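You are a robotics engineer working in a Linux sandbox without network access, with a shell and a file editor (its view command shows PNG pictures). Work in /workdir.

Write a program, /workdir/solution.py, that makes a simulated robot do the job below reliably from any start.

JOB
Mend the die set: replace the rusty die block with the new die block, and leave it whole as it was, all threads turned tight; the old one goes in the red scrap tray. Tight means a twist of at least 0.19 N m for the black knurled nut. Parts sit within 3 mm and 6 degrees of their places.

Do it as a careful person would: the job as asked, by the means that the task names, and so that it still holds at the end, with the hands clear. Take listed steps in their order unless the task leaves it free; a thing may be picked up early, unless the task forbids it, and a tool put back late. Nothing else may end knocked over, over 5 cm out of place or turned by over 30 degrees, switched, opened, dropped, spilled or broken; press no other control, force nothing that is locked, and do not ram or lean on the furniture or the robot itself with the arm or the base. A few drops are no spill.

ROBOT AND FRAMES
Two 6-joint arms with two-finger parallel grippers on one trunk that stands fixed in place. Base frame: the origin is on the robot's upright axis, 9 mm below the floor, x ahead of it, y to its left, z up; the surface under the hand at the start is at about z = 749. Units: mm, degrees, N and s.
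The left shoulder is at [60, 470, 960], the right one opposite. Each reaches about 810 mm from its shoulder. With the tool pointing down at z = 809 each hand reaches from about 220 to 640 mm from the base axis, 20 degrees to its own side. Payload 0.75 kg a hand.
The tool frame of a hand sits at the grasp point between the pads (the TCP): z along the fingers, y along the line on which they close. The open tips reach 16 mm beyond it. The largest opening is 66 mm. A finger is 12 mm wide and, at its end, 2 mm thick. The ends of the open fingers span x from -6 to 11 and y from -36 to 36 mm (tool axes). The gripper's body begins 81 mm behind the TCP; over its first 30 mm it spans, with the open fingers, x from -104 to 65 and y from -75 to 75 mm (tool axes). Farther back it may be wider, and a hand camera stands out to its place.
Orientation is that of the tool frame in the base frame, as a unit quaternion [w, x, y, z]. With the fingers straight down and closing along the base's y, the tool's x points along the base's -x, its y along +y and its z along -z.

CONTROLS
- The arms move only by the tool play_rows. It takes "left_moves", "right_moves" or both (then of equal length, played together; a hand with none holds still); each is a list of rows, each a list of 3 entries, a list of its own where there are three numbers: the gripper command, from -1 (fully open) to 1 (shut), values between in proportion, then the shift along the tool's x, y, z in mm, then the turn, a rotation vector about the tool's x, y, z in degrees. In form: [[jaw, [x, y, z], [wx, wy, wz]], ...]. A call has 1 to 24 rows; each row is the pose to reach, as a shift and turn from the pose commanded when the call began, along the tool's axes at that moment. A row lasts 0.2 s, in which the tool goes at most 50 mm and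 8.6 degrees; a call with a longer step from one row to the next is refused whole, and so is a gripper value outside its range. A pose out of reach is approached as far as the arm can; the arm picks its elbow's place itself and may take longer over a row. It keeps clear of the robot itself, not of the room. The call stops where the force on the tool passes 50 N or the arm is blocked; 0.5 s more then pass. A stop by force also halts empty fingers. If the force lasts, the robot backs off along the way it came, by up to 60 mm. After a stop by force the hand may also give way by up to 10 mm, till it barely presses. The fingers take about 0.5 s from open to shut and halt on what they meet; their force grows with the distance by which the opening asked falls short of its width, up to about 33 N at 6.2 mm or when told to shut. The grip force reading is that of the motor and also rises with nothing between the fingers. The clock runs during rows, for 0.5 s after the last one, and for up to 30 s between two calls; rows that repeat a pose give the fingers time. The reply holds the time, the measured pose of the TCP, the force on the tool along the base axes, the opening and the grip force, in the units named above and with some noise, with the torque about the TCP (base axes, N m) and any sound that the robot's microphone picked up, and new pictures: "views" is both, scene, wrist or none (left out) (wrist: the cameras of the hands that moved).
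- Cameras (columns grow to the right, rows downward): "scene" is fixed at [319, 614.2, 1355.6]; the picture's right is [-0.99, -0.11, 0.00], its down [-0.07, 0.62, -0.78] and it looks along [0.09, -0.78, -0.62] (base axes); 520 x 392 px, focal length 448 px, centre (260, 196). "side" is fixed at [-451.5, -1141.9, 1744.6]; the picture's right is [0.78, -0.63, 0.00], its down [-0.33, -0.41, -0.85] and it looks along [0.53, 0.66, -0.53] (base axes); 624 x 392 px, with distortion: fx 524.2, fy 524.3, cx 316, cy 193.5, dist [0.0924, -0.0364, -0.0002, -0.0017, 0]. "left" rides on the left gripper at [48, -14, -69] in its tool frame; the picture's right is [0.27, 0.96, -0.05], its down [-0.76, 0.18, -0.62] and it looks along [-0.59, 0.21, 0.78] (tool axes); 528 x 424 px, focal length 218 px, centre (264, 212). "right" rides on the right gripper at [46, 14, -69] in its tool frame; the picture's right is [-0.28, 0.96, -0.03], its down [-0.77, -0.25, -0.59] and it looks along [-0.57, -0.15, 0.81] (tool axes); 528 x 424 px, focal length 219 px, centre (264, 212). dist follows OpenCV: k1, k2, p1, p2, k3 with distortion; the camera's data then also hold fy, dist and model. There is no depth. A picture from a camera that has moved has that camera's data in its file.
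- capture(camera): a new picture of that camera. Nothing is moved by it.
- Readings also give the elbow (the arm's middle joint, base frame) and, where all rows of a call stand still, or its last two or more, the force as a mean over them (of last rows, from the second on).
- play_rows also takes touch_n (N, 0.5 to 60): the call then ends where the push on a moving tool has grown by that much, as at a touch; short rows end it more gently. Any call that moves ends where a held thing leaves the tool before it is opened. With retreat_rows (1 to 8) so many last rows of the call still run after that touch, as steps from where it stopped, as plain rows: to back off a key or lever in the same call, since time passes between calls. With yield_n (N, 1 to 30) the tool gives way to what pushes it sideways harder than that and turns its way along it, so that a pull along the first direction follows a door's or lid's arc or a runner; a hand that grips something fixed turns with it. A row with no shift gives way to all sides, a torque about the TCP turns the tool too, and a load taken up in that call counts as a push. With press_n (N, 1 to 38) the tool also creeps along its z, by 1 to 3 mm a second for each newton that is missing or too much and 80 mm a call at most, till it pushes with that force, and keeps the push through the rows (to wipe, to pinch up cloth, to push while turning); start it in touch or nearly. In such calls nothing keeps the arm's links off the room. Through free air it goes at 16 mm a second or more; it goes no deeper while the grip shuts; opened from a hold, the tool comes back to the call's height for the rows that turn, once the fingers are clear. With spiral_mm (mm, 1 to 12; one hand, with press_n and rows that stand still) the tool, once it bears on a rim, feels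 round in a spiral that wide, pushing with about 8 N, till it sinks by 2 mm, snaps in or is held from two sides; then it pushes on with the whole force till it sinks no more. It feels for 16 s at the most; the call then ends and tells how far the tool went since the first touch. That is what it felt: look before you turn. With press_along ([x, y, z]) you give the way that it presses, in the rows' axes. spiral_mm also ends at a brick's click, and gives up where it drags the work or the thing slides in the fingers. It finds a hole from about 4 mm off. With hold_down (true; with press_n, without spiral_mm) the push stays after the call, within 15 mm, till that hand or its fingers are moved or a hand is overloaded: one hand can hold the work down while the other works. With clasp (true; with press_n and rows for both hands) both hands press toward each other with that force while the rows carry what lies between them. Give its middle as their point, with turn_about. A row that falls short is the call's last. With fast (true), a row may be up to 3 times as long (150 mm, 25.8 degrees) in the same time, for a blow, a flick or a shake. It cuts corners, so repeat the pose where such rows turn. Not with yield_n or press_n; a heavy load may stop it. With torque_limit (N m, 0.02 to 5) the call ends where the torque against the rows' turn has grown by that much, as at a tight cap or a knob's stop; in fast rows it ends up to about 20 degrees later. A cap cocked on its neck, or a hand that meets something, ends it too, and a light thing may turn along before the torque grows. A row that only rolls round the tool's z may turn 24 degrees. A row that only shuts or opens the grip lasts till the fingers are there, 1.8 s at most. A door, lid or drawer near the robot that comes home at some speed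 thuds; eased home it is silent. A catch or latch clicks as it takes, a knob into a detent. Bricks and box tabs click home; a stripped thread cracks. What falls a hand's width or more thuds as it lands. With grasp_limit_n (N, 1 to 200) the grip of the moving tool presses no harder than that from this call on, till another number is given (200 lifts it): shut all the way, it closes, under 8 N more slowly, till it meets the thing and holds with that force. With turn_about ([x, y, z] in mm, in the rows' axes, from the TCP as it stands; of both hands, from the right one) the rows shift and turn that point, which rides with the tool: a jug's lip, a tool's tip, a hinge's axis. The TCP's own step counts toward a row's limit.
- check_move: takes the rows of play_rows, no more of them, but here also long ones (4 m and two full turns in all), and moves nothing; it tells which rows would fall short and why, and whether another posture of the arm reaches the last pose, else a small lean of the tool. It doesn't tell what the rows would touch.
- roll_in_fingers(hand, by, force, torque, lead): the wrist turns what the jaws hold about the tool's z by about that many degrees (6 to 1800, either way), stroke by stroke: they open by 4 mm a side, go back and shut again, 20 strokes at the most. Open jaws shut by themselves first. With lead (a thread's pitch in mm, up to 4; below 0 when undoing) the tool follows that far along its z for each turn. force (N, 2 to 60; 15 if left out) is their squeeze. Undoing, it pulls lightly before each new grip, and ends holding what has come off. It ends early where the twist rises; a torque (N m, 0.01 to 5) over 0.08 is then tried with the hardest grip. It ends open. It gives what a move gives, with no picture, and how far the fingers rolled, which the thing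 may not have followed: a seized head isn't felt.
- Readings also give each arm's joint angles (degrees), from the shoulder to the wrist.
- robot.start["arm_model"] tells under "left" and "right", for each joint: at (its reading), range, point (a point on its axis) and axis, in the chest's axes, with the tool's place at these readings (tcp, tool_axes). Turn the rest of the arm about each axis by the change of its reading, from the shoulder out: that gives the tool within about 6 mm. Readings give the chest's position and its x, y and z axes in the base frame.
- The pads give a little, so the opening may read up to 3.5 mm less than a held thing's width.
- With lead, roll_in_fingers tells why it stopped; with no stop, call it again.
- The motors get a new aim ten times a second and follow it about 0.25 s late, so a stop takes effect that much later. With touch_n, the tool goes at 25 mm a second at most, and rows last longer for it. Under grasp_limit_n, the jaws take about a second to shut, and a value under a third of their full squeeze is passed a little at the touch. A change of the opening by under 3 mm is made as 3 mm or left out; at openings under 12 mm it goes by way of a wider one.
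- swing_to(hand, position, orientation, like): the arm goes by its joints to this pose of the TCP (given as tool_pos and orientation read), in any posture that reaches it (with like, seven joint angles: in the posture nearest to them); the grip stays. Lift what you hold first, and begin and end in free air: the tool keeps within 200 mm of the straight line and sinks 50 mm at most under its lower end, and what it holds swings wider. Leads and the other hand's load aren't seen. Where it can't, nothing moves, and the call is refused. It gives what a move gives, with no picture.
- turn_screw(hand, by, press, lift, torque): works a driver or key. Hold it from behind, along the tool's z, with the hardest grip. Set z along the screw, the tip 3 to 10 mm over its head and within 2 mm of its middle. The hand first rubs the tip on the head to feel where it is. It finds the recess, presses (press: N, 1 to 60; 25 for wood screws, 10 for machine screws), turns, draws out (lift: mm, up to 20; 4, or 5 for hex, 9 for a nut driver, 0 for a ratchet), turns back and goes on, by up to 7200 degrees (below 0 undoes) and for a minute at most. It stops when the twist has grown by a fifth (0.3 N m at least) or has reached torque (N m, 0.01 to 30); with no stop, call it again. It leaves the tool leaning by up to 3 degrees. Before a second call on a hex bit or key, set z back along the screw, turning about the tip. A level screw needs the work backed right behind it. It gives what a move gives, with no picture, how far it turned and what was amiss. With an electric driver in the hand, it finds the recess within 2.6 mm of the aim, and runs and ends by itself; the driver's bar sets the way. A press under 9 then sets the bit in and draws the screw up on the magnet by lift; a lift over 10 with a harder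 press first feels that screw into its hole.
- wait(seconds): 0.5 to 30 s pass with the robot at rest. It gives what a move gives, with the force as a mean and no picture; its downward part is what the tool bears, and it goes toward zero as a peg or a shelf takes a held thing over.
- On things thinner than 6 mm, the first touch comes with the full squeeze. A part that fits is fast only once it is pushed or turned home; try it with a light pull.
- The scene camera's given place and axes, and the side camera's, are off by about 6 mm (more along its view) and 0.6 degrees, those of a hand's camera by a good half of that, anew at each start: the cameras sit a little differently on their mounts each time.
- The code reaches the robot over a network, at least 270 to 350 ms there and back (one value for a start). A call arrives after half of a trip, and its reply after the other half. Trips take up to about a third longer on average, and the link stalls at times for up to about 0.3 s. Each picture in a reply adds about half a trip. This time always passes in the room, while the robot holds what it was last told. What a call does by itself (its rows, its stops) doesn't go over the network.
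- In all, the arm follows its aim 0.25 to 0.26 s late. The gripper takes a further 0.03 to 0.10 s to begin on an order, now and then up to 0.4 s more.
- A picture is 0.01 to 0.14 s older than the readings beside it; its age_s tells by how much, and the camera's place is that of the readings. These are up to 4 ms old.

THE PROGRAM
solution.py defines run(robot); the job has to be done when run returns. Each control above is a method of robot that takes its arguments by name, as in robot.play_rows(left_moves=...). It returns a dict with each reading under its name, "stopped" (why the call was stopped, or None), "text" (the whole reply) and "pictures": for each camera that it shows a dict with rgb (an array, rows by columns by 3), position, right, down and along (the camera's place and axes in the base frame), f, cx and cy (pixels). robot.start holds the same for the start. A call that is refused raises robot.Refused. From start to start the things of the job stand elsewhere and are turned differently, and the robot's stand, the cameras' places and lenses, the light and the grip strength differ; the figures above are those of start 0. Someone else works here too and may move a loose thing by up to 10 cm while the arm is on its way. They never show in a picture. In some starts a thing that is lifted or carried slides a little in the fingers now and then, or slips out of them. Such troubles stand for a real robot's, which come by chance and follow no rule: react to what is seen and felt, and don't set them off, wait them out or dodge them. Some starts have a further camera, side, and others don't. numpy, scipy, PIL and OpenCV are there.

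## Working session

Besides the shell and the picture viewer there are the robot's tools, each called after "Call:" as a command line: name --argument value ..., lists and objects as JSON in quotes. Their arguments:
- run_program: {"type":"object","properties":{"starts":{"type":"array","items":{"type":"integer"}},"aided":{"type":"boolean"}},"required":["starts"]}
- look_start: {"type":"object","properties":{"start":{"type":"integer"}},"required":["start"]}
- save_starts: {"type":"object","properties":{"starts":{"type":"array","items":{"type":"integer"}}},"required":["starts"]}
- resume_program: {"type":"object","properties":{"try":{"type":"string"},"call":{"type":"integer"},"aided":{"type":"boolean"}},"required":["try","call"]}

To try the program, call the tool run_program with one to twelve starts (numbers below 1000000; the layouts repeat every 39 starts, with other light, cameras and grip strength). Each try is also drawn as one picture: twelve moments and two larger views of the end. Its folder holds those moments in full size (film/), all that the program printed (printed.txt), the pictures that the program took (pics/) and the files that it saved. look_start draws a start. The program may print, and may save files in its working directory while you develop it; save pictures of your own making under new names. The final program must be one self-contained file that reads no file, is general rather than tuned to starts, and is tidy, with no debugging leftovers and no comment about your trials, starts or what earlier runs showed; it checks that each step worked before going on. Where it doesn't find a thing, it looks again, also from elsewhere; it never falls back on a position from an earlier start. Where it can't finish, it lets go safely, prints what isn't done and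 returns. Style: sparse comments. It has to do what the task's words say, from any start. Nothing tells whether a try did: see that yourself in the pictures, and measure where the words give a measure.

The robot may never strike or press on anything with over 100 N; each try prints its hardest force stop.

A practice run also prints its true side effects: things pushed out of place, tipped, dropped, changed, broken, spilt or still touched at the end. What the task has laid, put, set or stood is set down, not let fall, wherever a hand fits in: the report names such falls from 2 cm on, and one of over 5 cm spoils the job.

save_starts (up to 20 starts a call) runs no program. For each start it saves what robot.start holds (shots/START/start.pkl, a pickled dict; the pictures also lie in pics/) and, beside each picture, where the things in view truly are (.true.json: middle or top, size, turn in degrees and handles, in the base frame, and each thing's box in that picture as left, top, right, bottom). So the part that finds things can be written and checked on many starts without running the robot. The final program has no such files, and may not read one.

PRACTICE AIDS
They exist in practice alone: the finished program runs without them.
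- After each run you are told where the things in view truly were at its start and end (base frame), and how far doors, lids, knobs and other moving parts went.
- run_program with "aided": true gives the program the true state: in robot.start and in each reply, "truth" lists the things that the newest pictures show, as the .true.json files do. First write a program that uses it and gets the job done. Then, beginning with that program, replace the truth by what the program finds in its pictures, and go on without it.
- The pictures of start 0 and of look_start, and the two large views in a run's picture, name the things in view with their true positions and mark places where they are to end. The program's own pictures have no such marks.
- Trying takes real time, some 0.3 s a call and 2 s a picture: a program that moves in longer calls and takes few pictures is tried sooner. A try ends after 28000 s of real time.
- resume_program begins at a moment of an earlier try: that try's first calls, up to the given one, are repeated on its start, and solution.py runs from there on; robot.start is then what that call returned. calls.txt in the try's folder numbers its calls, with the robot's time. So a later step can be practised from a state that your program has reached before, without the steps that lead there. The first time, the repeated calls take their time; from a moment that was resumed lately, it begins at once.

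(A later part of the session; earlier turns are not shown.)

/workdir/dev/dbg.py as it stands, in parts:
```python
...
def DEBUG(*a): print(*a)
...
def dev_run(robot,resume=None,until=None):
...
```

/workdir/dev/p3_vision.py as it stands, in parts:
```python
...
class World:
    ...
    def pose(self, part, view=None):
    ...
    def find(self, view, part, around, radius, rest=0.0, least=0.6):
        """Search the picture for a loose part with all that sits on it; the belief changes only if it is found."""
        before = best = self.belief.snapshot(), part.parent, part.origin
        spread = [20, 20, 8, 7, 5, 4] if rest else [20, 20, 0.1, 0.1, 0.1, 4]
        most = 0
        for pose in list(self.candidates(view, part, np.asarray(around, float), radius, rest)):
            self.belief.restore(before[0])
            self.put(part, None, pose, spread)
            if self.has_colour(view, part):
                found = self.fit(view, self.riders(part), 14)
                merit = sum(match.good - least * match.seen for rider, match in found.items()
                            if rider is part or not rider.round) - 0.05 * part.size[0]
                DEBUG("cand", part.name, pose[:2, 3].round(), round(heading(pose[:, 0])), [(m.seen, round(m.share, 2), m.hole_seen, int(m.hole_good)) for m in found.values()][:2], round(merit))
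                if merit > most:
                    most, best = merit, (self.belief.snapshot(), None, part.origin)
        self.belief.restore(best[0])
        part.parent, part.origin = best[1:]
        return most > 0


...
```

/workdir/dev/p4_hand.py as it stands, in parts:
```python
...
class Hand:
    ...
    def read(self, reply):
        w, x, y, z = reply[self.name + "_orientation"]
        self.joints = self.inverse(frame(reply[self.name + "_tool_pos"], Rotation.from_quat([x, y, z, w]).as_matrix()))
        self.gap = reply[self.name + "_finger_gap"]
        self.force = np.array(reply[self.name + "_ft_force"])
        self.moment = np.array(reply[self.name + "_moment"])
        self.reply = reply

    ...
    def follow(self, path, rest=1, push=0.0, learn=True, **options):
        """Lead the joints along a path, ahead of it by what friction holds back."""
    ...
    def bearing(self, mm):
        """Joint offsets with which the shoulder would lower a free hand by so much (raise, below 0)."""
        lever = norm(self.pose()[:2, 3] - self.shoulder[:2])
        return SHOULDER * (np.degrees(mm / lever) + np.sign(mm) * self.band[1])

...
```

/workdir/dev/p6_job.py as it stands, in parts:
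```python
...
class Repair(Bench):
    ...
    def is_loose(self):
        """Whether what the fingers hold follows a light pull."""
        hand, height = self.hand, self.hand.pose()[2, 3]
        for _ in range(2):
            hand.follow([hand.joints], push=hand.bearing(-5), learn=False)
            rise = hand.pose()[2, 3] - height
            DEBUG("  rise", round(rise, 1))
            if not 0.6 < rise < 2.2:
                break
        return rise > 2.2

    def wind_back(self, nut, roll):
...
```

```bash
cd /workdir && cut -c1-220 runs/011_start7/log.txt; tail -5 runs/011_start7/calls.txt | cut -c1-300
```

```text
cand die set [470. -75.] -110 [(232, 0.97, 0, 0), (120, 1.0, 0, 0)] 155
cand die set [ 455. -115.] -110 [(232, 0.57, 0, 0), (121, 0.56, 0, 0)] 9
cand die set [485. -35.] -112 [(232, 0.67, 0, 0), (119, 0.58, 0, 0)] 35
cand die set [430. -60.] 70 [(208, 0.42, 0, 0), (122, 0.0, 0, 0)] -92
cand die set [ 360. -385.] -108 [(225, 0.48, 0, 0), (122, 0.01, 0, 0)] -79
cand die set [ 555. -390.] 132 [(153, 0.4, 0, 0), (55, 0.29, 0, 0)] -41
cand die set [505.  12.] -112 [(232, 0.48, 0, 0), (118, 0.54, 0, 0)] -14
cand die set [ 440. -155.] -108 [(232, 0.48, 0, 0), (122, 0.52, 0, 0)] -15
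cand die set [463. -57.] -108 [(232, 1.0, 0, 0), (122, 1.0, 0, 0)] 127
cand die set [448. -97.] -108 [(232, 0.67, 0, 0), (123, 0.59, 0, 0)] 0
cand die set [478. -14.] -110 [(231, 0.63, 0, 0), (121, 0.56, 0, 0)] -12
cand die set [421. -39.] 72 [(220, 0.53, 0, 0), (121, 0.16, 0, 0)] -83
cand die set [ 436. -139.] -108 [(232, 0.47, 0, 0), (121, 0.58, 0, 0)] -47
cand die set [496.  28.] -110 [(231, 0.43, 0, 0), (121, 0.53, 0, 0)] -61
cand die set [438.  11.] 72 [(183, 0.35, 0, 0), (105, 0.1, 0, 0)] -112
cand die set [406. -84.] 72 [(187, 0.36, 0, 0), (106, 0.08, 0, 0)] -114
   f007 die:158/158 retainer:88/88 nut:53/67 nut:41/67 
   f009 die:159/171 retainer:79/81 nut:24/55 nut:47/67 
cand new die block [ 503. -378.] -46 [(190, 0.92, 82, 67)] 68
cand new die block [ 468. -344.] 134 [(236, 0.56, 100, 41)] 1
cand new die block [ 434. -307.] 134 [(238, 0.47, 100, 46)] -19
cand new die block [ 424. -126.] 70 [(97, 0.11, 41, 10)] -49
cand new die block [478.  25.] -110 [(80, 0.09, 35, 3)] -45
cand new die block [ 400. -270.] 134 [(238, 0.26, 100, 23)] -68
cand new die block [ 503. -383.] 134 [(238, 0.86, 100, 66)] 49
cand new die block [ 537. -418.] -46 [(238, 0.53, 100, 32)] -29
cand new die block [ 469. -347.] 134 [(238, 0.5, 100, 30)] -35
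cand new die block [ 434. -310.] 134 [(238, 0.39, 100, 28)] -61
cand new die block [ 574. -454.] 134 [(238, 0.45, 100, 42)] -47
cand new die block [ 400. -276.] 134 [(238, 0.21, 100, 15)] -104
cand new die block [ 610. -489.] -44 [(238, 0.24, 100, 16)] -99
slide [-44.66 -56.2   -0.     0.01   0.01   8.17]
   f018 die:171/173 retainer:81/84 nut:47/67 nut:34/55 
take retainer [ 0.64  1.28  1.77 -0.78 -0.39 -0.02] 19.6
slid [-0.37 -0.25  0.42 -0.37  0.57 -0.57] [-0.81  5.27 -0.03  0.77 -0.25 -0.32] [12.4 19.8 -3.2]
   f028 die:163/167 retainer:81/81 nut:52/67 nut:31/50 
slide [ 0.33 -6.35  0.01  0.1   0.06  0.51]
   f030 die:214/215 retainer:122/122 nut:45/67 nut:44/67 
parking [array([ 328.33,  -82.27, -105.02]), array([ 481.97, -106.24,   82.  ]), array([ 530.02, -154.52,  -98.69]), array([ 306.94, -238.58,   94.4 ])] -93.99495929006252
== survey done: call 30 t 61 k 0.932
   f033 die:140/177 retainer:108/113 nut:51/67 nut:46/67 
take nut [-0.13  0.88  0.74 -0.28 -0.11  0.07] 22.4
  rise -0.1
   f041 die:140/164 retainer:101/106 nut:44/67 nut:57/67 
  rise 0.0
   f052 die:147/164 retainer:99/104 nut:46/67 nut:55/67 
  rise 0.0
   f060 die:144/163 retainer:101/106 nut:45/67 nut:58/67 
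  rise -0.1
   f070 die:142/166 retainer:102/107 nut:46/67 nut:56/67 
  rise 0.1
   f078 die:147/176 retainer:103/107 nut:44/67 nut:58/67 
  rise 1.5
  rise 1.7
   f090 die:141/166 retainer:103/107 nut:5/67 nut:56/67 
  rise 4.0
Traceback (most recent call last):
  File "/workdir/dev/dbg.py", line 43, in dev_run
    getattr(job,st)();CHECK(job,st)
    ~~~~~~~~~~~~~~~^^
  File "/workdir/dev/p6_job.py", line 398, in take_apart
    self.unscrew(nut)
    ~~~~~~~~~~~~^^^^^
  File "/workdir/dev/p6_job.py", line 380, in unscrew
    self.lift(nut, 15)
    ~~~~~~~~~^^^^^^^^^
  File "/workdir/dev/p6_job.py", line 195, in lift
    self.hand.move(shifted(self.hand.pose(), height * self.world.pose(part)[:3, 2]), 40)
    ~~~~~~~~~~~~~~^^^^^^^^^^^^^^^^^^^^^^^^^^^^^^^^^^^^^^^^^^^^^^^^^^^^^^^^^^^^^^^^^^^^^^
  File "/workdir/dev/p4_hand.py", line 161, in move
    return self.follow(self.line(goal, speed), **options)
           ~~~~~~~~~~~^^^^^^^^^^^^^^^^^^^^^^^^^^^^^^^^^^^
  File "/workdir/dev/p4_hand.py", line 136, in follow
    done = self.play(commands + commands[-1:] * rest, **options)
  File "/workdir/dev/p4_hand.py", line 121, in play
    raise Dropped(f"the {self.load.name} slipped out of the fingers")
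dbg.Dropped: the nut slipped out of the fingers

92 177.7 s play_rows
93 179.4 s play_rows
94 183.3 s play_rows
95 184.6 s play_rows
96 186.1 s play_rows
```

```bash
cd /workdir && python3 - <<'E'
p='/workdir/dev/p6_job.py';s=open(p).read()
s=s.replace('''        for _ in range(2):
            hand.follow([hand.joints], push=hand.bearing(-5), learn=False)
            rise = hand.pose()[2, 3] - height
            DEBUG("  rise", round(rise, 1))
            if not 0.6 < rise < 2.2:
                break
        return rise > 2.2
''','''        for pull in (6, 9):
            hand.follow([hand.joints], push=hand.bearing(-pull), learn=False)
            rise = hand.pose()[2, 3] - height
            DEBUG("  rise", round(rise, 1), hand.force[2], hand.sag[1].round(2), hand.band[1].round(2))
            if not 0.5 < rise < 2.2:
                break
        return rise > 2.2
''')
open(p,'w').write(s)
p='/workdir/dev/p3_vision.py';s=open(p).read()
l=[x for x in s.split('\n') if 'DEBUG("cand"' in x][0]
s=s.replace(l+'\n','').replace('''                if merit > most:
''','''                if merit > most:
    '''+l+'\n')
open(p,'w').write(s)
E
cat > solution.py <<'E'
import sys; sys.path.insert(0,'/workdir/dev')
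import dbg
def run(robot): dbg.dev_run(robot,('011_start7','survey'))
E
```

```text
(no output)
```

Call:
resume_program --try "011_start7" --call 30 --aided true

```text
start 7: the program ran to its end; ended at 881 s after 499 calls; force stops 0; side effects: ds nut1 is still touched; picture: runs/012_start7/film.png
truly, at the start (base frame, mm): die set sole middle [452.0, -51.0, 773.0], turned -110.0 degrees; new die block middle [503.0, -389.0, 764.0], turned 134.0 degrees; punch pin middle [485.0, 43.0, 771.0], turned -110.0 degrees; blue retainer middle [452.0, -51.0, 790.0], turned -110.0 degrees; black knurled nut middle [469.0, -4.0, 801.0], turned -1.0 degrees; black knurled nut middle [435.0, -98.0, 801.0], turned -25.0 degrees; rusty die block middle [452.0, -51.0, 763.0], turned -110.0 degrees; red scrap tray top [545.0, 234.0, 750.0], turned -82.0 degrees; red scrap tray middle [545.0, 234.0, 763.0], turned -82.0 degrees; die set leaflet middle [733.0, -100.0, 879.0], turned -92.0 degrees
truly, at the end (base frame, mm): die set sole middle [405.0, -100.0, 773.0], turned -102.0 degrees; new die block middle [406.0, -100.0, 763.0], turned -102.0 degrees; punch pin middle [427.0, -2.0, 771.0], turned -113.0 degrees; blue retainer middle [405.0, -100.0, 790.0], turned -102.0 degrees; black knurled nut middle [420.0, -54.0, 815.0], turned 68.0 degrees; black knurled nut middle [307.0, -244.0, 754.0], turned -108.0 degrees; rusty die block middle [329.0, -89.0, 754.0], turned -107.0 degrees; red scrap tray top [545.0, 234.0, 750.0], turned -82.0 degrees; die set leaflet middle [733.0, -100.0, 879.0], turned -92.0 degrees; red scrap tray middle [545.0, 234.0, 763.0], turned -82.0 degrees; spares board middle [425.0, -454.0, 757.0], turned -106.0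 degrees
FAILED screw_nuts_on 529 Failure('a nut would not catch on its thread')
```

```bash
cd /workdir && cut -c1-200 runs/012_start7/log.txt | grep -v "die:.*nut.*nut"
```

```text
take nut [-0.39 -0.02 -2.76 -0.37 -0.08  0.07] 22.4
  rise -0.1 -7.4 0.58 1.08
  rise 0.2 -4.7 0.61 1.08
  rise -0.0 -6.6 0.61 1.08
  rise -0.1 -7.0 0.61 1.08
  rise 0.1 -7.2 0.62 1.08
  rise 1.0 -4.5 0.63 1.09
  rise 8.6 -2.9 0.63 1.09
set nut [-1.31  0.03  0.05  0.02  0.06  0.03] 22.4
   f104 die:82/115 retainer:74/74 nut:49/67 
take nut [-0.36  0.31  0.43  0.44  0.01  0.04] 23.0
  rise -0.1 -12.7 0.56 1.16
   f116 die:78/103 retainer:70/70 nut:48/67 
  rise -0.1 -12.7 0.57 1.16
   f123 die:75/102 retainer:70/72 nut:48/67 
  rise -0.1 -8.4 0.55 1.16
   f131 die:80/103 retainer:71/71 nut:46/67 
  rise -0.1 -10.9 0.57 1.16
   f143 die:83/111 retainer:73/73 nut:48/67 
  rise 6.8 -5.3 0.48 1.17
set nut [-0.42  1.1   0.5  -0.04 -0.23  0.  ] 23.0
== nuts done: call 159 t 306 k 0.928
   f163 die:163/166 retainer:117/121 
take retainer [-0.51 -0.68 -0.86 -0.23 -0.05  0.18] 19.6
   f167 die:108/111 
   f167 retainer:103/119(h26/36) [ 0.11 -0.12  0.05 -0.23 -0.33  0.23]
set retainer [ 2.14  3.7   2.03  0.22 -0.37  0.09] 19.6
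   f178 die:148/158 rusty:113/116 punch:25/25 punch:25/25 
take rusty die block [ 0.03 -0.28 -0.92  0.37 -0.5   0.21] 20.2
   f187 die:102/112 
   f187 rusty:125/132(h45/46) punch:24/25 punch:18/22 [ 0.29 -0.14  0.27  0.23  0.01  0.22]
set rusty die block [-0.64  1.12  2.12  0.1   0.12 -0.2 ] 20.2
== take_apart done: call 193 t 359 k 0.925
   f197 new:238/238(h100/100) 
   f201 new:237/238(h100/100) 
slot [0. 0.] [ 504.47 -381.93  133.9 ]
   f205 new:187/187(h82/82) 
take new die block [-0.03  1.37 -1.23 -0.72 -0.49  0.43] 20.2
   f219 die:62/70 
   f220 new:162/173(h82/82) [-0.07 -0.04  0.36  0.19 -0.15  0.08]
   f222 die:104/112 
   f222 new:164/173(h82/82) [-0.05 -0.07  0.29  0.33 -0.06  0.08]
  line False [-0.57  0.02 -3.55  0.39  0.48 -0.18] [ 0.18 -0.19  0.11]
   f228 die:105/111 
   f228 new:163/173(h82/82) [-0.04 -0.1   0.28  0.48 -0.09  0.08]
  line True [-0.18 -0.42 -4.29  0.35  0.51  0.08] [ 0.02 -0.22 -0.09]
   f234 die:107/110 
   f234 new:161/173(h81/82) [-0.04 -0.13  0.28  0.6  -0.1   0.07]
  line True [ 0.21 -1.76 -4.5   0.41  0.96 -0.37] [-0.3  -0.02  0.49]
   f236 die:99/109 
   f236 new:163/173(h82/82) [-0.02 -0.15  0.29  0.69 -0.11  0.06]
  line False [ 0.08 -1.27 -4.53 -0.29  0.32  0.06] [-0.26 -0.09  0.05]
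   f242 die:107/110 
   f242 new:164/173(h82/82) [-0.03 -0.17  0.3   0.76 -0.11  0.06]
  line True [-0.87 -0.74 -3.49 -0.15  0.74 -0.01] [ 0.09  0.07 -0.03]
  enter 5.4 [ -8.8 -10.4  -0.9]
   f245 die:100/100 
   f245 new:164/173(h82/82) [-0.01 -0.2   0.39  0.85 -0.09  0.06]
  line False [ 1.61  0.47 -2.01  0.52 -0.19  0.01] [-0.23 -0.6   0.09]
   f251 die:101/104 
   f251 new:165/173(h82/82) [-0.02 -0.22  0.37  0.93 -0.07  0.06]
  line True [-0.49 -2.01 -4.51  0.71  0.88 -0.09] [-0.18  0.09  0.17]
   f253 die:95/97 
   f253 new:164/173(h82/82) [-0.02 -0.24  0.36  1.   -0.1   0.06]
  line False [ 2.68  0.82 -0.69  0.07 -0.22 -0.14] [-0.42 -0.71  0.32]
   f255 die:98/100 
   f255 new:164/173(h82/82) [-0.01 -0.26  0.38  1.1  -0.11  0.05]
  line False [ 0.11  0.53 -2.98 -0.07 -0.05  0.07] [ 0.08 -0.38 -0.11]
   f259 die:99/103 
   f259 new:162/173(h80/82) [-0.01 -0.27  0.33  1.19 -0.13  0.05]
  line True [-0.9  -1.41 -5.3  -0.37  0.07 -0.16] [-0.1   0.01  0.21]
  enter 2.0 [-3.4 -5.  -0.2]
  enter 4.4 [ -7.7 -11.5  -2.4]
  seat [ 1.16 -0.08  0.71 -0.05 -0.15  0.03] [3.2 2.9 4.7]
== fit_new_block done: call 264 t 464 k 0.927
   f268 rusty:73/73(h23/23) punch:23/25 
take punch pin [ 1.67  0.28  3.04  0.01 -0.45 -0.07] 10.6
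   f281 die:69/71 new:75/79 
   f282 punch:8/11 [-0.15 -0.05 -0.18 -0.16  0.47  0.02]
   f284 die:61/63 new:65/71 
   f284 punch:8/11 [-0.09 -0.09 -0.2  -0.26  0.78  0.04]
  line False [ 0.84 -0.66 -5.54  0.34 -0.14  0.2 ] [-0.28 -0.5  -0.11]
   f290 die:62/64 new:67/73 
   f290 punch:8/11 [ 0.01 -0.11 -0.3  -0.35  0.95  0.05]
  line True [ 0.27 -0.33 -6.99  0.63 -0.25  0.01] [-0.09 -0.64  0.02]
   f292 die:63/63 new:66/72 
   f292 punch:8/11 [ 0.1  -0.13 -0.42 -0.42  1.03  0.06]
  line False [-0.13 -1.17 -3.98  0.06 -0.1   0.03] [-0.18 -0.07  0.03]
   f298 die:65/66 new:69/76 
   f298 punch:7/11 [ 0.17 -0.15 -0.52 -0.49  1.24  0.07]
  line True [-2.66 -2.76 -9.82  0.09 -0.03  0.18] [ 0.14  0.23 -0.23]
   f300 die:61/62 new:61/67 
   f300 punch:7/11 [ 0.24 -0.17 -0.62 -0.56  1.33  0.07]
  line False [-0.21 -0.73 -1.95 -0.02 -0.27  0.05] [-0.12  0.   -0.01]
   f302 die:61/63 new:62/68 
   f302 punch:7/11 [ 0.3  -0.18 -0.66 -0.61  1.45  0.08]
  line False [-1.02 -0.09 -1.9   0.21 -0.19  0.06] [ 0.22 -0.02 -0.14]
  enter 6.4 [-11.5 -14.5   2.6]
  seat [ 0.95 -0.23 -0.39 -0.47  0.2   0.03] [ 4.   5.3 13.6]
   f310 rusty:107/109(h33/34) punch:24/25 
take punch pin [-0.04 -0.4  -0.89  0.05 -0.2   0.02] 10.4
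   f320 die:124/128 new:74/78 
   f321 punch:8/12 [-0.12 -0.01  0.1  -0.03  0.23  0.  ]
   f323 die:123/126 new:66/68 
   f323 punch:7/12 [-0.22 -0.05 -0.1  -0.16  0.48  0.  ]
  line False [ 1.33 -0.5  -4.35 -0.11 -0.42 -0.07] [-0.42 -0.55  0.25]
   f326 die:123/124 new:71/72 
   f326 punch:8/13 [-0.02 -0.08 -0.35 -0.25  0.1   0.  ]
  line True [-0.49 -0.95 -4.31 -0.67  0.37 -0.14] [-0.11 -0.02  0.19]
  enter 1.0 [-5.9 -7.6  4.7]
  enter 0.8 [0.6 1.3 4.5]
  enter 4.4 [-0.2 -1.6  2.6]
  seat [-0.34 -1.3   1.3   0.02  0.02  0.07] [0.3 0.  3.2]
   f336 rusty:52/52(h7/7) punch:21/25 
take punch pin [-0.24  1.25  0.67 -0.02 -0.04  0.04] 10.6
   f344 die:62/86 new:40/40 
   f345 punch:9/12 [ 0.03 -0.08  0.25 -0.25  0.71  0.  ]
   f347 die:58/79 new:27/27 
   f347 punch:11/12 [ 0.06 -0.12  0.2  -0.35  0.87  0.  ]
  line False [ 1.19 -1.16 -2.71  0.18 -0.58 -0.19] [-0.57 -0.41  0.55]
   f353 die:63/79 new:32/32 
   f353 punch:12/12 [ 0.12 -0.14  0.09 -0.42  0.89  0.  ]
  line True [ 0.11 -1.23 -2.73  0.29 -0.11 -0.14] [-0.3  -0.15  0.33]
   f359 die:62/79 new:32/32 
   f359 punch:12/12 [ 0.17 -0.16  0.04 -0.47  0.91  0.  ]
  line True [ 0.01 -1.07 -2.79  0.31 -0.13 -0.27] [-0.23 -0.17  0.42]
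   f365 die:65/82 new:36/37 
   f365 punch:11/12 [ 0.16 -0.17  0.15 -0.51  1.04  0.  ]
  line True [-1.02 -2.04 -2.72  0.13  0.07 -0.05] [-0.25  0.22  0.21]
   f371 die:63/79 new:32/32 
   f371 punch:12/12 [ 0.15 -0.18  0.19 -0.54  1.07  0.  ]
  line True [-0.25 -0.88 -2.63  0.48 -0.23 -0.01] [-0.12 -0.17  0.09]
   f377 die:58/80 new:32/32 
   f377 punch:11/12 [ 0.13 -0.19  0.24 -0.58  1.1   0.  ]
  line True [-0.43 -1.02 -2.53  0.46 -0.23 -0.03] [-0.12 -0.1   0.1 ]
  enter 2.6 [-1.2 -1.7  3.2]
  enter 4.4 [-5.3 -5.6  3.2]
  seat [ 0.08  0.42 -1.19  0.03  0.06  0.04] [-1.8 -1.2  7.7]
== move_pins done: call 382 t 634 k 0.927
   f386 retainer:138/145(h29/36) 
take retainer [-0.22  1.29  1.18 -0.09  0.37 -0.15] 19.6
   f394 die:109/115 
   f395 retainer:84/109(h27/36) [-1.57 -0.17 -1.53 -0.19 -0.62 -0.18]
   f397 die:107/111 new:11/11 
   f397 retainer:86/111(h28/36) [-1.62 -0.18 -1.55 -0.24 -0.46 -0.15]
  line False [-0.13 -0.64 -6.63 -0.39 -0.37 -0.07] [-0.14 -0.37  0.13]
   f399 die:107/111 
   f399 retainer:86/110(h25/36) [-1.61 -0.16 -1.62 -0.18 -0.41 -0.11]
  line False [ 0.63 -0.64 -4.71 -0.23  0.05  0.1 ] [-0.27 -0.35  0.02]
   f401 die:107/110 new:21/21 
   f401 retainer:87/113(h25/36) [-1.67 -0.18 -1.59 -0.26 -0.39 -0.12]
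  line True [-0.55 -0.73 -2.9  -0.47  0.25 -0.13] [-0.03  0.05  0.15]
  enter 0.7 [-0.1  0.   3.6]
  enter 3.3 [ 1.5 -0.1  2.8]
  seat [ 0.79 -0.98  2.27  0.39 -0.49  0.07] [5.2 2.2 4.5]
  seat [ 0.86 -1.07 -0.15  0.09 -0.29  0.16] [ -7.3 -10.    1. ]
== fit_retainer done: call 407 t 674 k 0.926
   f411 nut:67/67(h18/18) 
take nut [-1.16 -0.05  0.56  0.17  0.29  0.18] 22.4
   f419 die:66/89 new:45/45 retainer:56/57 
   f419 nut:40/45(h18/18) [-0.   -0.22 -0.84 -0.35 -0.67 -0.  ]
   f421 die:60/80 new:40/42 retainer:33/38 
   f421 nut:33/45(h18/18) [ 0.04 -0.26 -0.84 -0.31 -0.7  -0.  ]
  line False [ 0.03 -1.49 -0.66  0.48 -0.32 -0.13] [-0.26  0.2   0.21]
   f423 die:63/80 new:41/43 retainer:37/40 
   f423 nut:35/45(h18/18) [ 0.05 -0.29 -0.92 -0.24 -0.82 -0.  ]
  line False [ 0.73  0.53 -1.49  0.48 -0.52 -0.09] [-0.08 -0.4   0.12]
   f425 die:61/79 new:41/43 retainer:39/40 
   f425 nut:35/45(h18/18) [ 0.03 -0.31 -0.9  -0.17 -0.81 -0.  ]
  line False [ 0.35  0.98 -2.45  0.22 -0.28 -0.13] [ 0.09 -0.47  0.11]
   f427 die:67/79 new:40/42 retainer:38/40 
   f427 nut:36/45(h18/18) [ 0.02 -0.33 -0.82 -0.12 -0.78 -0.  ]
  line True [-0.05  0.84 -0.53 -0.   -0.09  0.07] [ 0.15 -0.21 -0.11]
   f429 die:68/81 new:41/43 retainer:39/40 
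   f429 nut:37/45(h18/18) [-0.08 -0.35 -0.77 -0.04 -0.95 -0.  ]
  line False [-0.75  0.44 -4.36  0.13 -0.11  0.05] [ 0.23 -0.3  -0.11]
   f435 die:67/80 new:41/43 retainer:38/40 
   f435 nut:35/45(h18/18) [ 0.01 -0.36 -0.85  0.01 -0.84  0.  ]
  line True [-0.26  0.71 -3.24 -0.06 -0.13  0.1 ] [ 0.16 -0.34 -0.14]
  on [-1.74 -3.86 -5.22 -0.84  0.66 -0.11] [-11.5 -13.5   1.3]
  rolled -6.0504882248734475 [ 0.3  -0.12  0.05] [(413, -56, 806, 68, 1), (307, -244, 754, -108, 0)]
  rise 4.3 -5.9 1.16 1.1
   f443 die:78/108 new:45/47 retainer:60/64 
   f443 nut:40/45(h18/18) [-0.16 -0.38 -0.79  0.06 -1.17  0.  ]
   f445 die:68/80 new:41/43 retainer:37/40 
   f445 nut:33/45(h18/18) [-0.04 -0.4  -0.8   0.12 -0.89  0.  ]
  line False [ 2.7   1.68  0.35  0.29  0.04 -0.09] [-0.28 -0.78  0.19]
   f447 die:66/81 new:42/44 retainer:41/41 
   f447 nut:35/45(h18/18) [ 0.01 -0.41 -0.92  0.17 -0.91  0.  ]
  line False [ 1.71  1.65 -2.63  0.25 -0.02 -0.11] [-0.07 -0.83  0.15]
   f453 die:65/79 new:41/42 retainer:38/38 
   f453 nut:37/45(h18/18) [-0.06 -0.42 -0.79  0.21 -0.83  0.  ]
  line True [-0.59 -0.14 -2.91 -0.31  0.67 -0.04] [ 0.13 -0.02  0.  ]
   f459 die:63/78 new:41/42 retainer:37/40 
   f459 nut:36/45(h18/18) [-0.   -0.43 -0.81  0.26 -0.73  0.  ]
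  line True [ 0.53  0.69 -0.84 -0.34  0.59 -0.05] [ 0.03 -0.23  0.05]
   f461 die:78/97 new:42/44 retainer:38/40 
   f461 nut:35/44(h18/18) [-0.13 -0.44 -0.79  0.29 -1.1   0.  ]
  line False [ 0.99  0.11 -5.46  0.13 -0.42 -0.18] [-0.22 -0.61  0.27]
   f463 die:74/87 new:43/43 retainer:39/39 
   f463 nut:36/44(h18/18) [-0.18 -0.45 -0.75  0.34 -1.22  0.  ]
  line True [-1.07 -0.52 -6.14 -0.14 -0.02 -0.18] [ 0.13 -0.14  0.16]
  on [-0.33 -1.42 -0.27 -0.48  0.45  0.22] [-0.6  0.4  4.2]
  rolled -5.9573521739204125 [ 0.29 -0.12  0.02] [(415, -57, 807, 68, 2), (307, -244, 754, -108, 0)]
  rise 9.7 -3.0 0.98 1.15
   f471 die:78/110 new:48/49 retainer:41/66 
   f471 nut:41/45(h18/18) [-0.25 -0.46 -0.61  0.35 -1.08  0.  ]
   f473 die:78/98 new:43/43 retainer:35/39 
   f473 nut:36/44(h18/18) [-0.21 -0.47 -0.74  0.37 -1.29  0.  ]
  line False [-0.48 -1.39 -5.85 -0.09 -0.17 -0.16] [-0.16 -0.05  0.22]
   f475 die:80/101 new:43/43 retainer:39/39 
   f475 nut:36/44(h18/18) [-0.21 -0.48 -0.75  0.41 -1.35  0.  ]
  line True [-0.69 -1.05 -5.95 -0.1  -0.07 -0.19] [-0.05 -0.09  0.21]
  on [-0.05 -0.14 -2.36 -0.35  0.4   0.25] [0.3 0.5 3.5]
  rolled -6.874216329451201 [-0.08  0.14 -0.04] [(418, -55, 807, 68, 2), (307, -244, 754, -108, 0)]
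  rise 1.3 -6.7 0.75 1.16
  rise 9.1 -4.0 0.75 1.16
   f484 die:82/108 new:48/48 retainer:48/66 
   f484 nut:40/44(h18/18) [-0.3  -0.48 -0.61  0.41 -1.27  0.  ]
   f486 die:71/90 new:42/43 retainer:39/39 
   f486 nut:36/44(h18/18) [-0.23 -0.49 -0.73  0.44 -1.39  0.  ]
  line False [ 0.24 -0.47 -4.06  0.22 -0.03  0.04] [-0.12 -0.25  0.01]
   f489 die:65/81 new:42/43 retainer:37/38 
   f489 nut:36/44(h18/18) [-0.22 -0.5  -0.71  0.46 -1.33  0.  ]
  line True [-0.47 -0.48 -4.15  0.07  0.08 -0.05] [ 0.02 -0.12  0.05]
   f495 die:70/81 new:42/43 retainer:38/38 
   f495 nut:36/44(h18/18) [-0.22 -0.51 -0.7   0.49 -1.3   0.  ]
  line True [-0.54 -0.43 -4.25  0.04  0.05 -0.05] [ 0.05 -0.13  0.05]
   f499 die:69/80 new:41/43 retainer:38/38 
   f499 nut:36/44(h18/18) [-0.22 -0.51 -0.7   0.52 -1.25  0.  ]
  line True [-0.67 -0.52 -4.01 -0.04  0.08 -0.05] [ 0.05 -0.06  0.05]
  on [-0.04 -1.21 -3.31 -0.55 -0.    0.14] [2.8 3.4 3.9]
  rolled -7.373170566513068 [-0.09  0.21 -0.02] [(417, -56, 806, 68, 3), (307, -244, 754, -108, 0)]
  rise 8.7 -3.4 0.78 1.24
   f507 die:79/108 new:46/47 retainer:52/60 
   f507 nut:38/44(h18/18) [-0.15 -0.53 -0.98  0.62 -1.64  0.  ]
   f509 die:71/80 new:42/42 retainer:35/40 
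   f509 nut:39/44(h18/18) [-0.23 -0.54 -0.69  0.63 -1.21  0.  ]
  line False [-1.28  0.27 -3.67  0.2   0.57 -0.15] [ 0.37 -0.09  0.05]
   f515 die:74/81 new:42/43 retainer:39/40 
   f515 nut:37/44(h18/18) [-0.21 -0.55 -0.69  0.66 -1.19  0.  ]
  line True [-0.23  0.24 -3.01  0.2   0.32 -0.05] [ 0.12 -0.22  0.02]
   f520 die:73/80 new:42/42 retainer:34/39 
   f520 nut:38/44(h18/18) [-0.2  -0.55 -0.7   0.68 -1.16  0.  ]
  line True [-0.49 -0.09 -3.06  0.07  0.44 -0.06] [ 0.13 -0.1   0.03]
   f522 die:71/80 new:41/42 retainer:38/39 
   f522 nut:37/44(h18/18) [-0.19 -0.56 -0.74  0.72 -1.2   0.  ]
  line True [-0.59 -0.14 -3.23  0.06  0.35 -0.06] [ 0.13 -0.09  0.03]
   f524 die:66/80 new:42/42 retainer:36/39 
   f524 nut:37/44(h18/18) [-0.18 -0.57 -0.75  0.74 -1.25  0.  ]
  line True [-0.6  -0.04 -3.28  0.06  0.31 -0.06] [ 0.15 -0.12  0.02]
   f526 die:69/80 new:42/42 retainer:38/39 
   f526 nut:38/44(h18/18) [-0.17 -0.58 -0.76  0.76 -1.22  0.01]
  line True [-0.68 -0.02 -3.41  0.01  0.34 -0.02] [ 0.17 -0.11 -0.02]
  on [ 0.06 -0.75 -3.2  -0.44 -0.05  0.13] [-1.2 -0.3  3.2]
  rolled -7.123391922821952 [ 0.34 -0.13  0.05] [(418, -55, 806, 68, 3), (307, -244, 754, -108, 0)]
  rise 8.8 -2.9 0.86 1.19
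Traceback (most recent call last):
  File "/workdir/dev/dbg.py", line 43, in dev_run
    getattr(job,st)();CHECK(job,st)
    ~~~~~~~~~~~~~~~^^
  File "/workdir/dev/p6_job.py", line 540, in screw_nuts_on
    self.screw_on(nut, x)
    ~~~~~~~~~~~~~^^^^^^^^
  File "/workdir/dev/p6_job.py", line 515, in screw_on
    raise Failure("a nut would not catch on its thread")
dbg.Failure: a nut would not catch on its thread
```

```bash
cd /workdir && ls && wc -l dev/p*.py dev/dbg.py && cat dev/dbg.py
```

```text
dev
pics
runs
shots
solution.py
start0
  137 dev/p1_geom.py
   86 dev/p2_parts.py
  392 dev/p3_vision.py
  197 dev/p4_hand.py
  125 dev/p5_plan.py
  556 dev/p6_job.py
   17 dev/plan_draw.py
   49 dev/dbg.py
 1559 total
import os,pickle,builtins,traceback
def DEBUG(*a): print(*a)
for _f in sorted(os.listdir('/workdir/dev')):
    if _f[0]=='p' and _f[1].isdigit() and _f.endswith('.py'): exec(compile(open('/workdir/dev/'+_f).read(),'/workdir/dev/'+_f,'exec'))
np.set_printoptions(precision=2,suppress=True,linewidth=200)
class Fake: pass
def draw(view,found,text='',im=None):
    if im is None: im=cv2.resize(view.rgb[...,::-1],None,fx=2,fy=2,interpolation=cv2.INTER_CUBIC)
    for m in found.values():
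        for at,good in m.marks:
            for u,g in zip(at,good): cv2.circle(im,(int(2*u[0]+1),int(2*u[1]+1)),1,(0,255,255) if g else (0,0,255),-1)
    cv2.putText(im,text,(4,40),0,.7,(255,0,255),2)
    return im
def tr(r,name): return [(*[int(c) for c in t['centre']],int(t['yaw']),t['tilt']) for t in r.get('truth') or [] if t['name']==name and 'centre' in t]
def TRUTH(hand,name): return tr(hand.reply,name)
S=Fake();S.view=None;S.n=0;S.calls=0;S.time=0;S.job=None
def SHOW(view,part,found):
    if view is not S.view: S.view,S.im=view,None;S.n=S.calls
    S.im=draw(view,found,im=S.im);cv2.imwrite(f'f{S.n:03d}.jpg',S.im)
    w=S.job.world;pickle.dump((view.rgb,view.f,{(p.name,i):w.to_camera(view,p) for i,p in enumerate(w.parts)}),open(f'v{S.n:03d}.pkl','wb'))
    print(f'   f{S.n:03d}',' '.join(f'{p.name.split()[0]}:{m.good}/{m.seen}'+(f'(h{m.hole_good}/{m.hole_seen})' if m.hole_seen and p is part else '') for p,m in found.items() if m.seen),w.belief[part] if part.parent is not None else '')
def CHECK(job,name):
    rb=job.left.robot;views=job.views;job.views=[];job.left.robot=job.right.robot=None
    pickle.dump((job,S.calls),open(f'ck_{name}.pkl','wb'));job.views=views;job.left.robot=job.right.robot=rb
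    print(f'== {name} done: call {S.calls} t {S.time:.0f} k {job.world.scale:.3f}')
class Spy:
    def __init__(s,r): s.r=r;s.start=r.start;s.Refused=r.Refused
    def __getattr__(s,n):
        def f(**k):
            o=getattr(s.r,n)(**k);S.calls+=1;S.time=o.get('time',S.time)
            for l in o['text'].split('\n'):
                if any(x in l for x in('sound','heard','thud','click','crack','left the','slip')): print('  TEXT',S.calls,l[:200])
            return o
        return f
def dev_run(robot,resume=None,until=None):
    robot=Spy(robot);steps=list(STEPS)
    if resume:
        job,S.calls=pickle.load(open(f'/workdir/runs/{resume[0]}/ck_{resume[1]}.pkl','rb'));job.left.robot=job.right.robot=robot;steps=steps[steps.index(resume[1])+1:]
    else: job=Repair(robot)
    S.job=job
    try:
        for st in steps:
            getattr(job,st)();CHECK(job,st)
            if st==until:break
    except Exception as e:
        print(traceback.format_exc());builtins.print('FAILED',st,S.calls,repr(e))
if 'runs' in os.getcwd():
    _log=open('log.txt','w',buffering=1)
    def print(*a,**k): builtins.print(*a,**k,file=_log)
```

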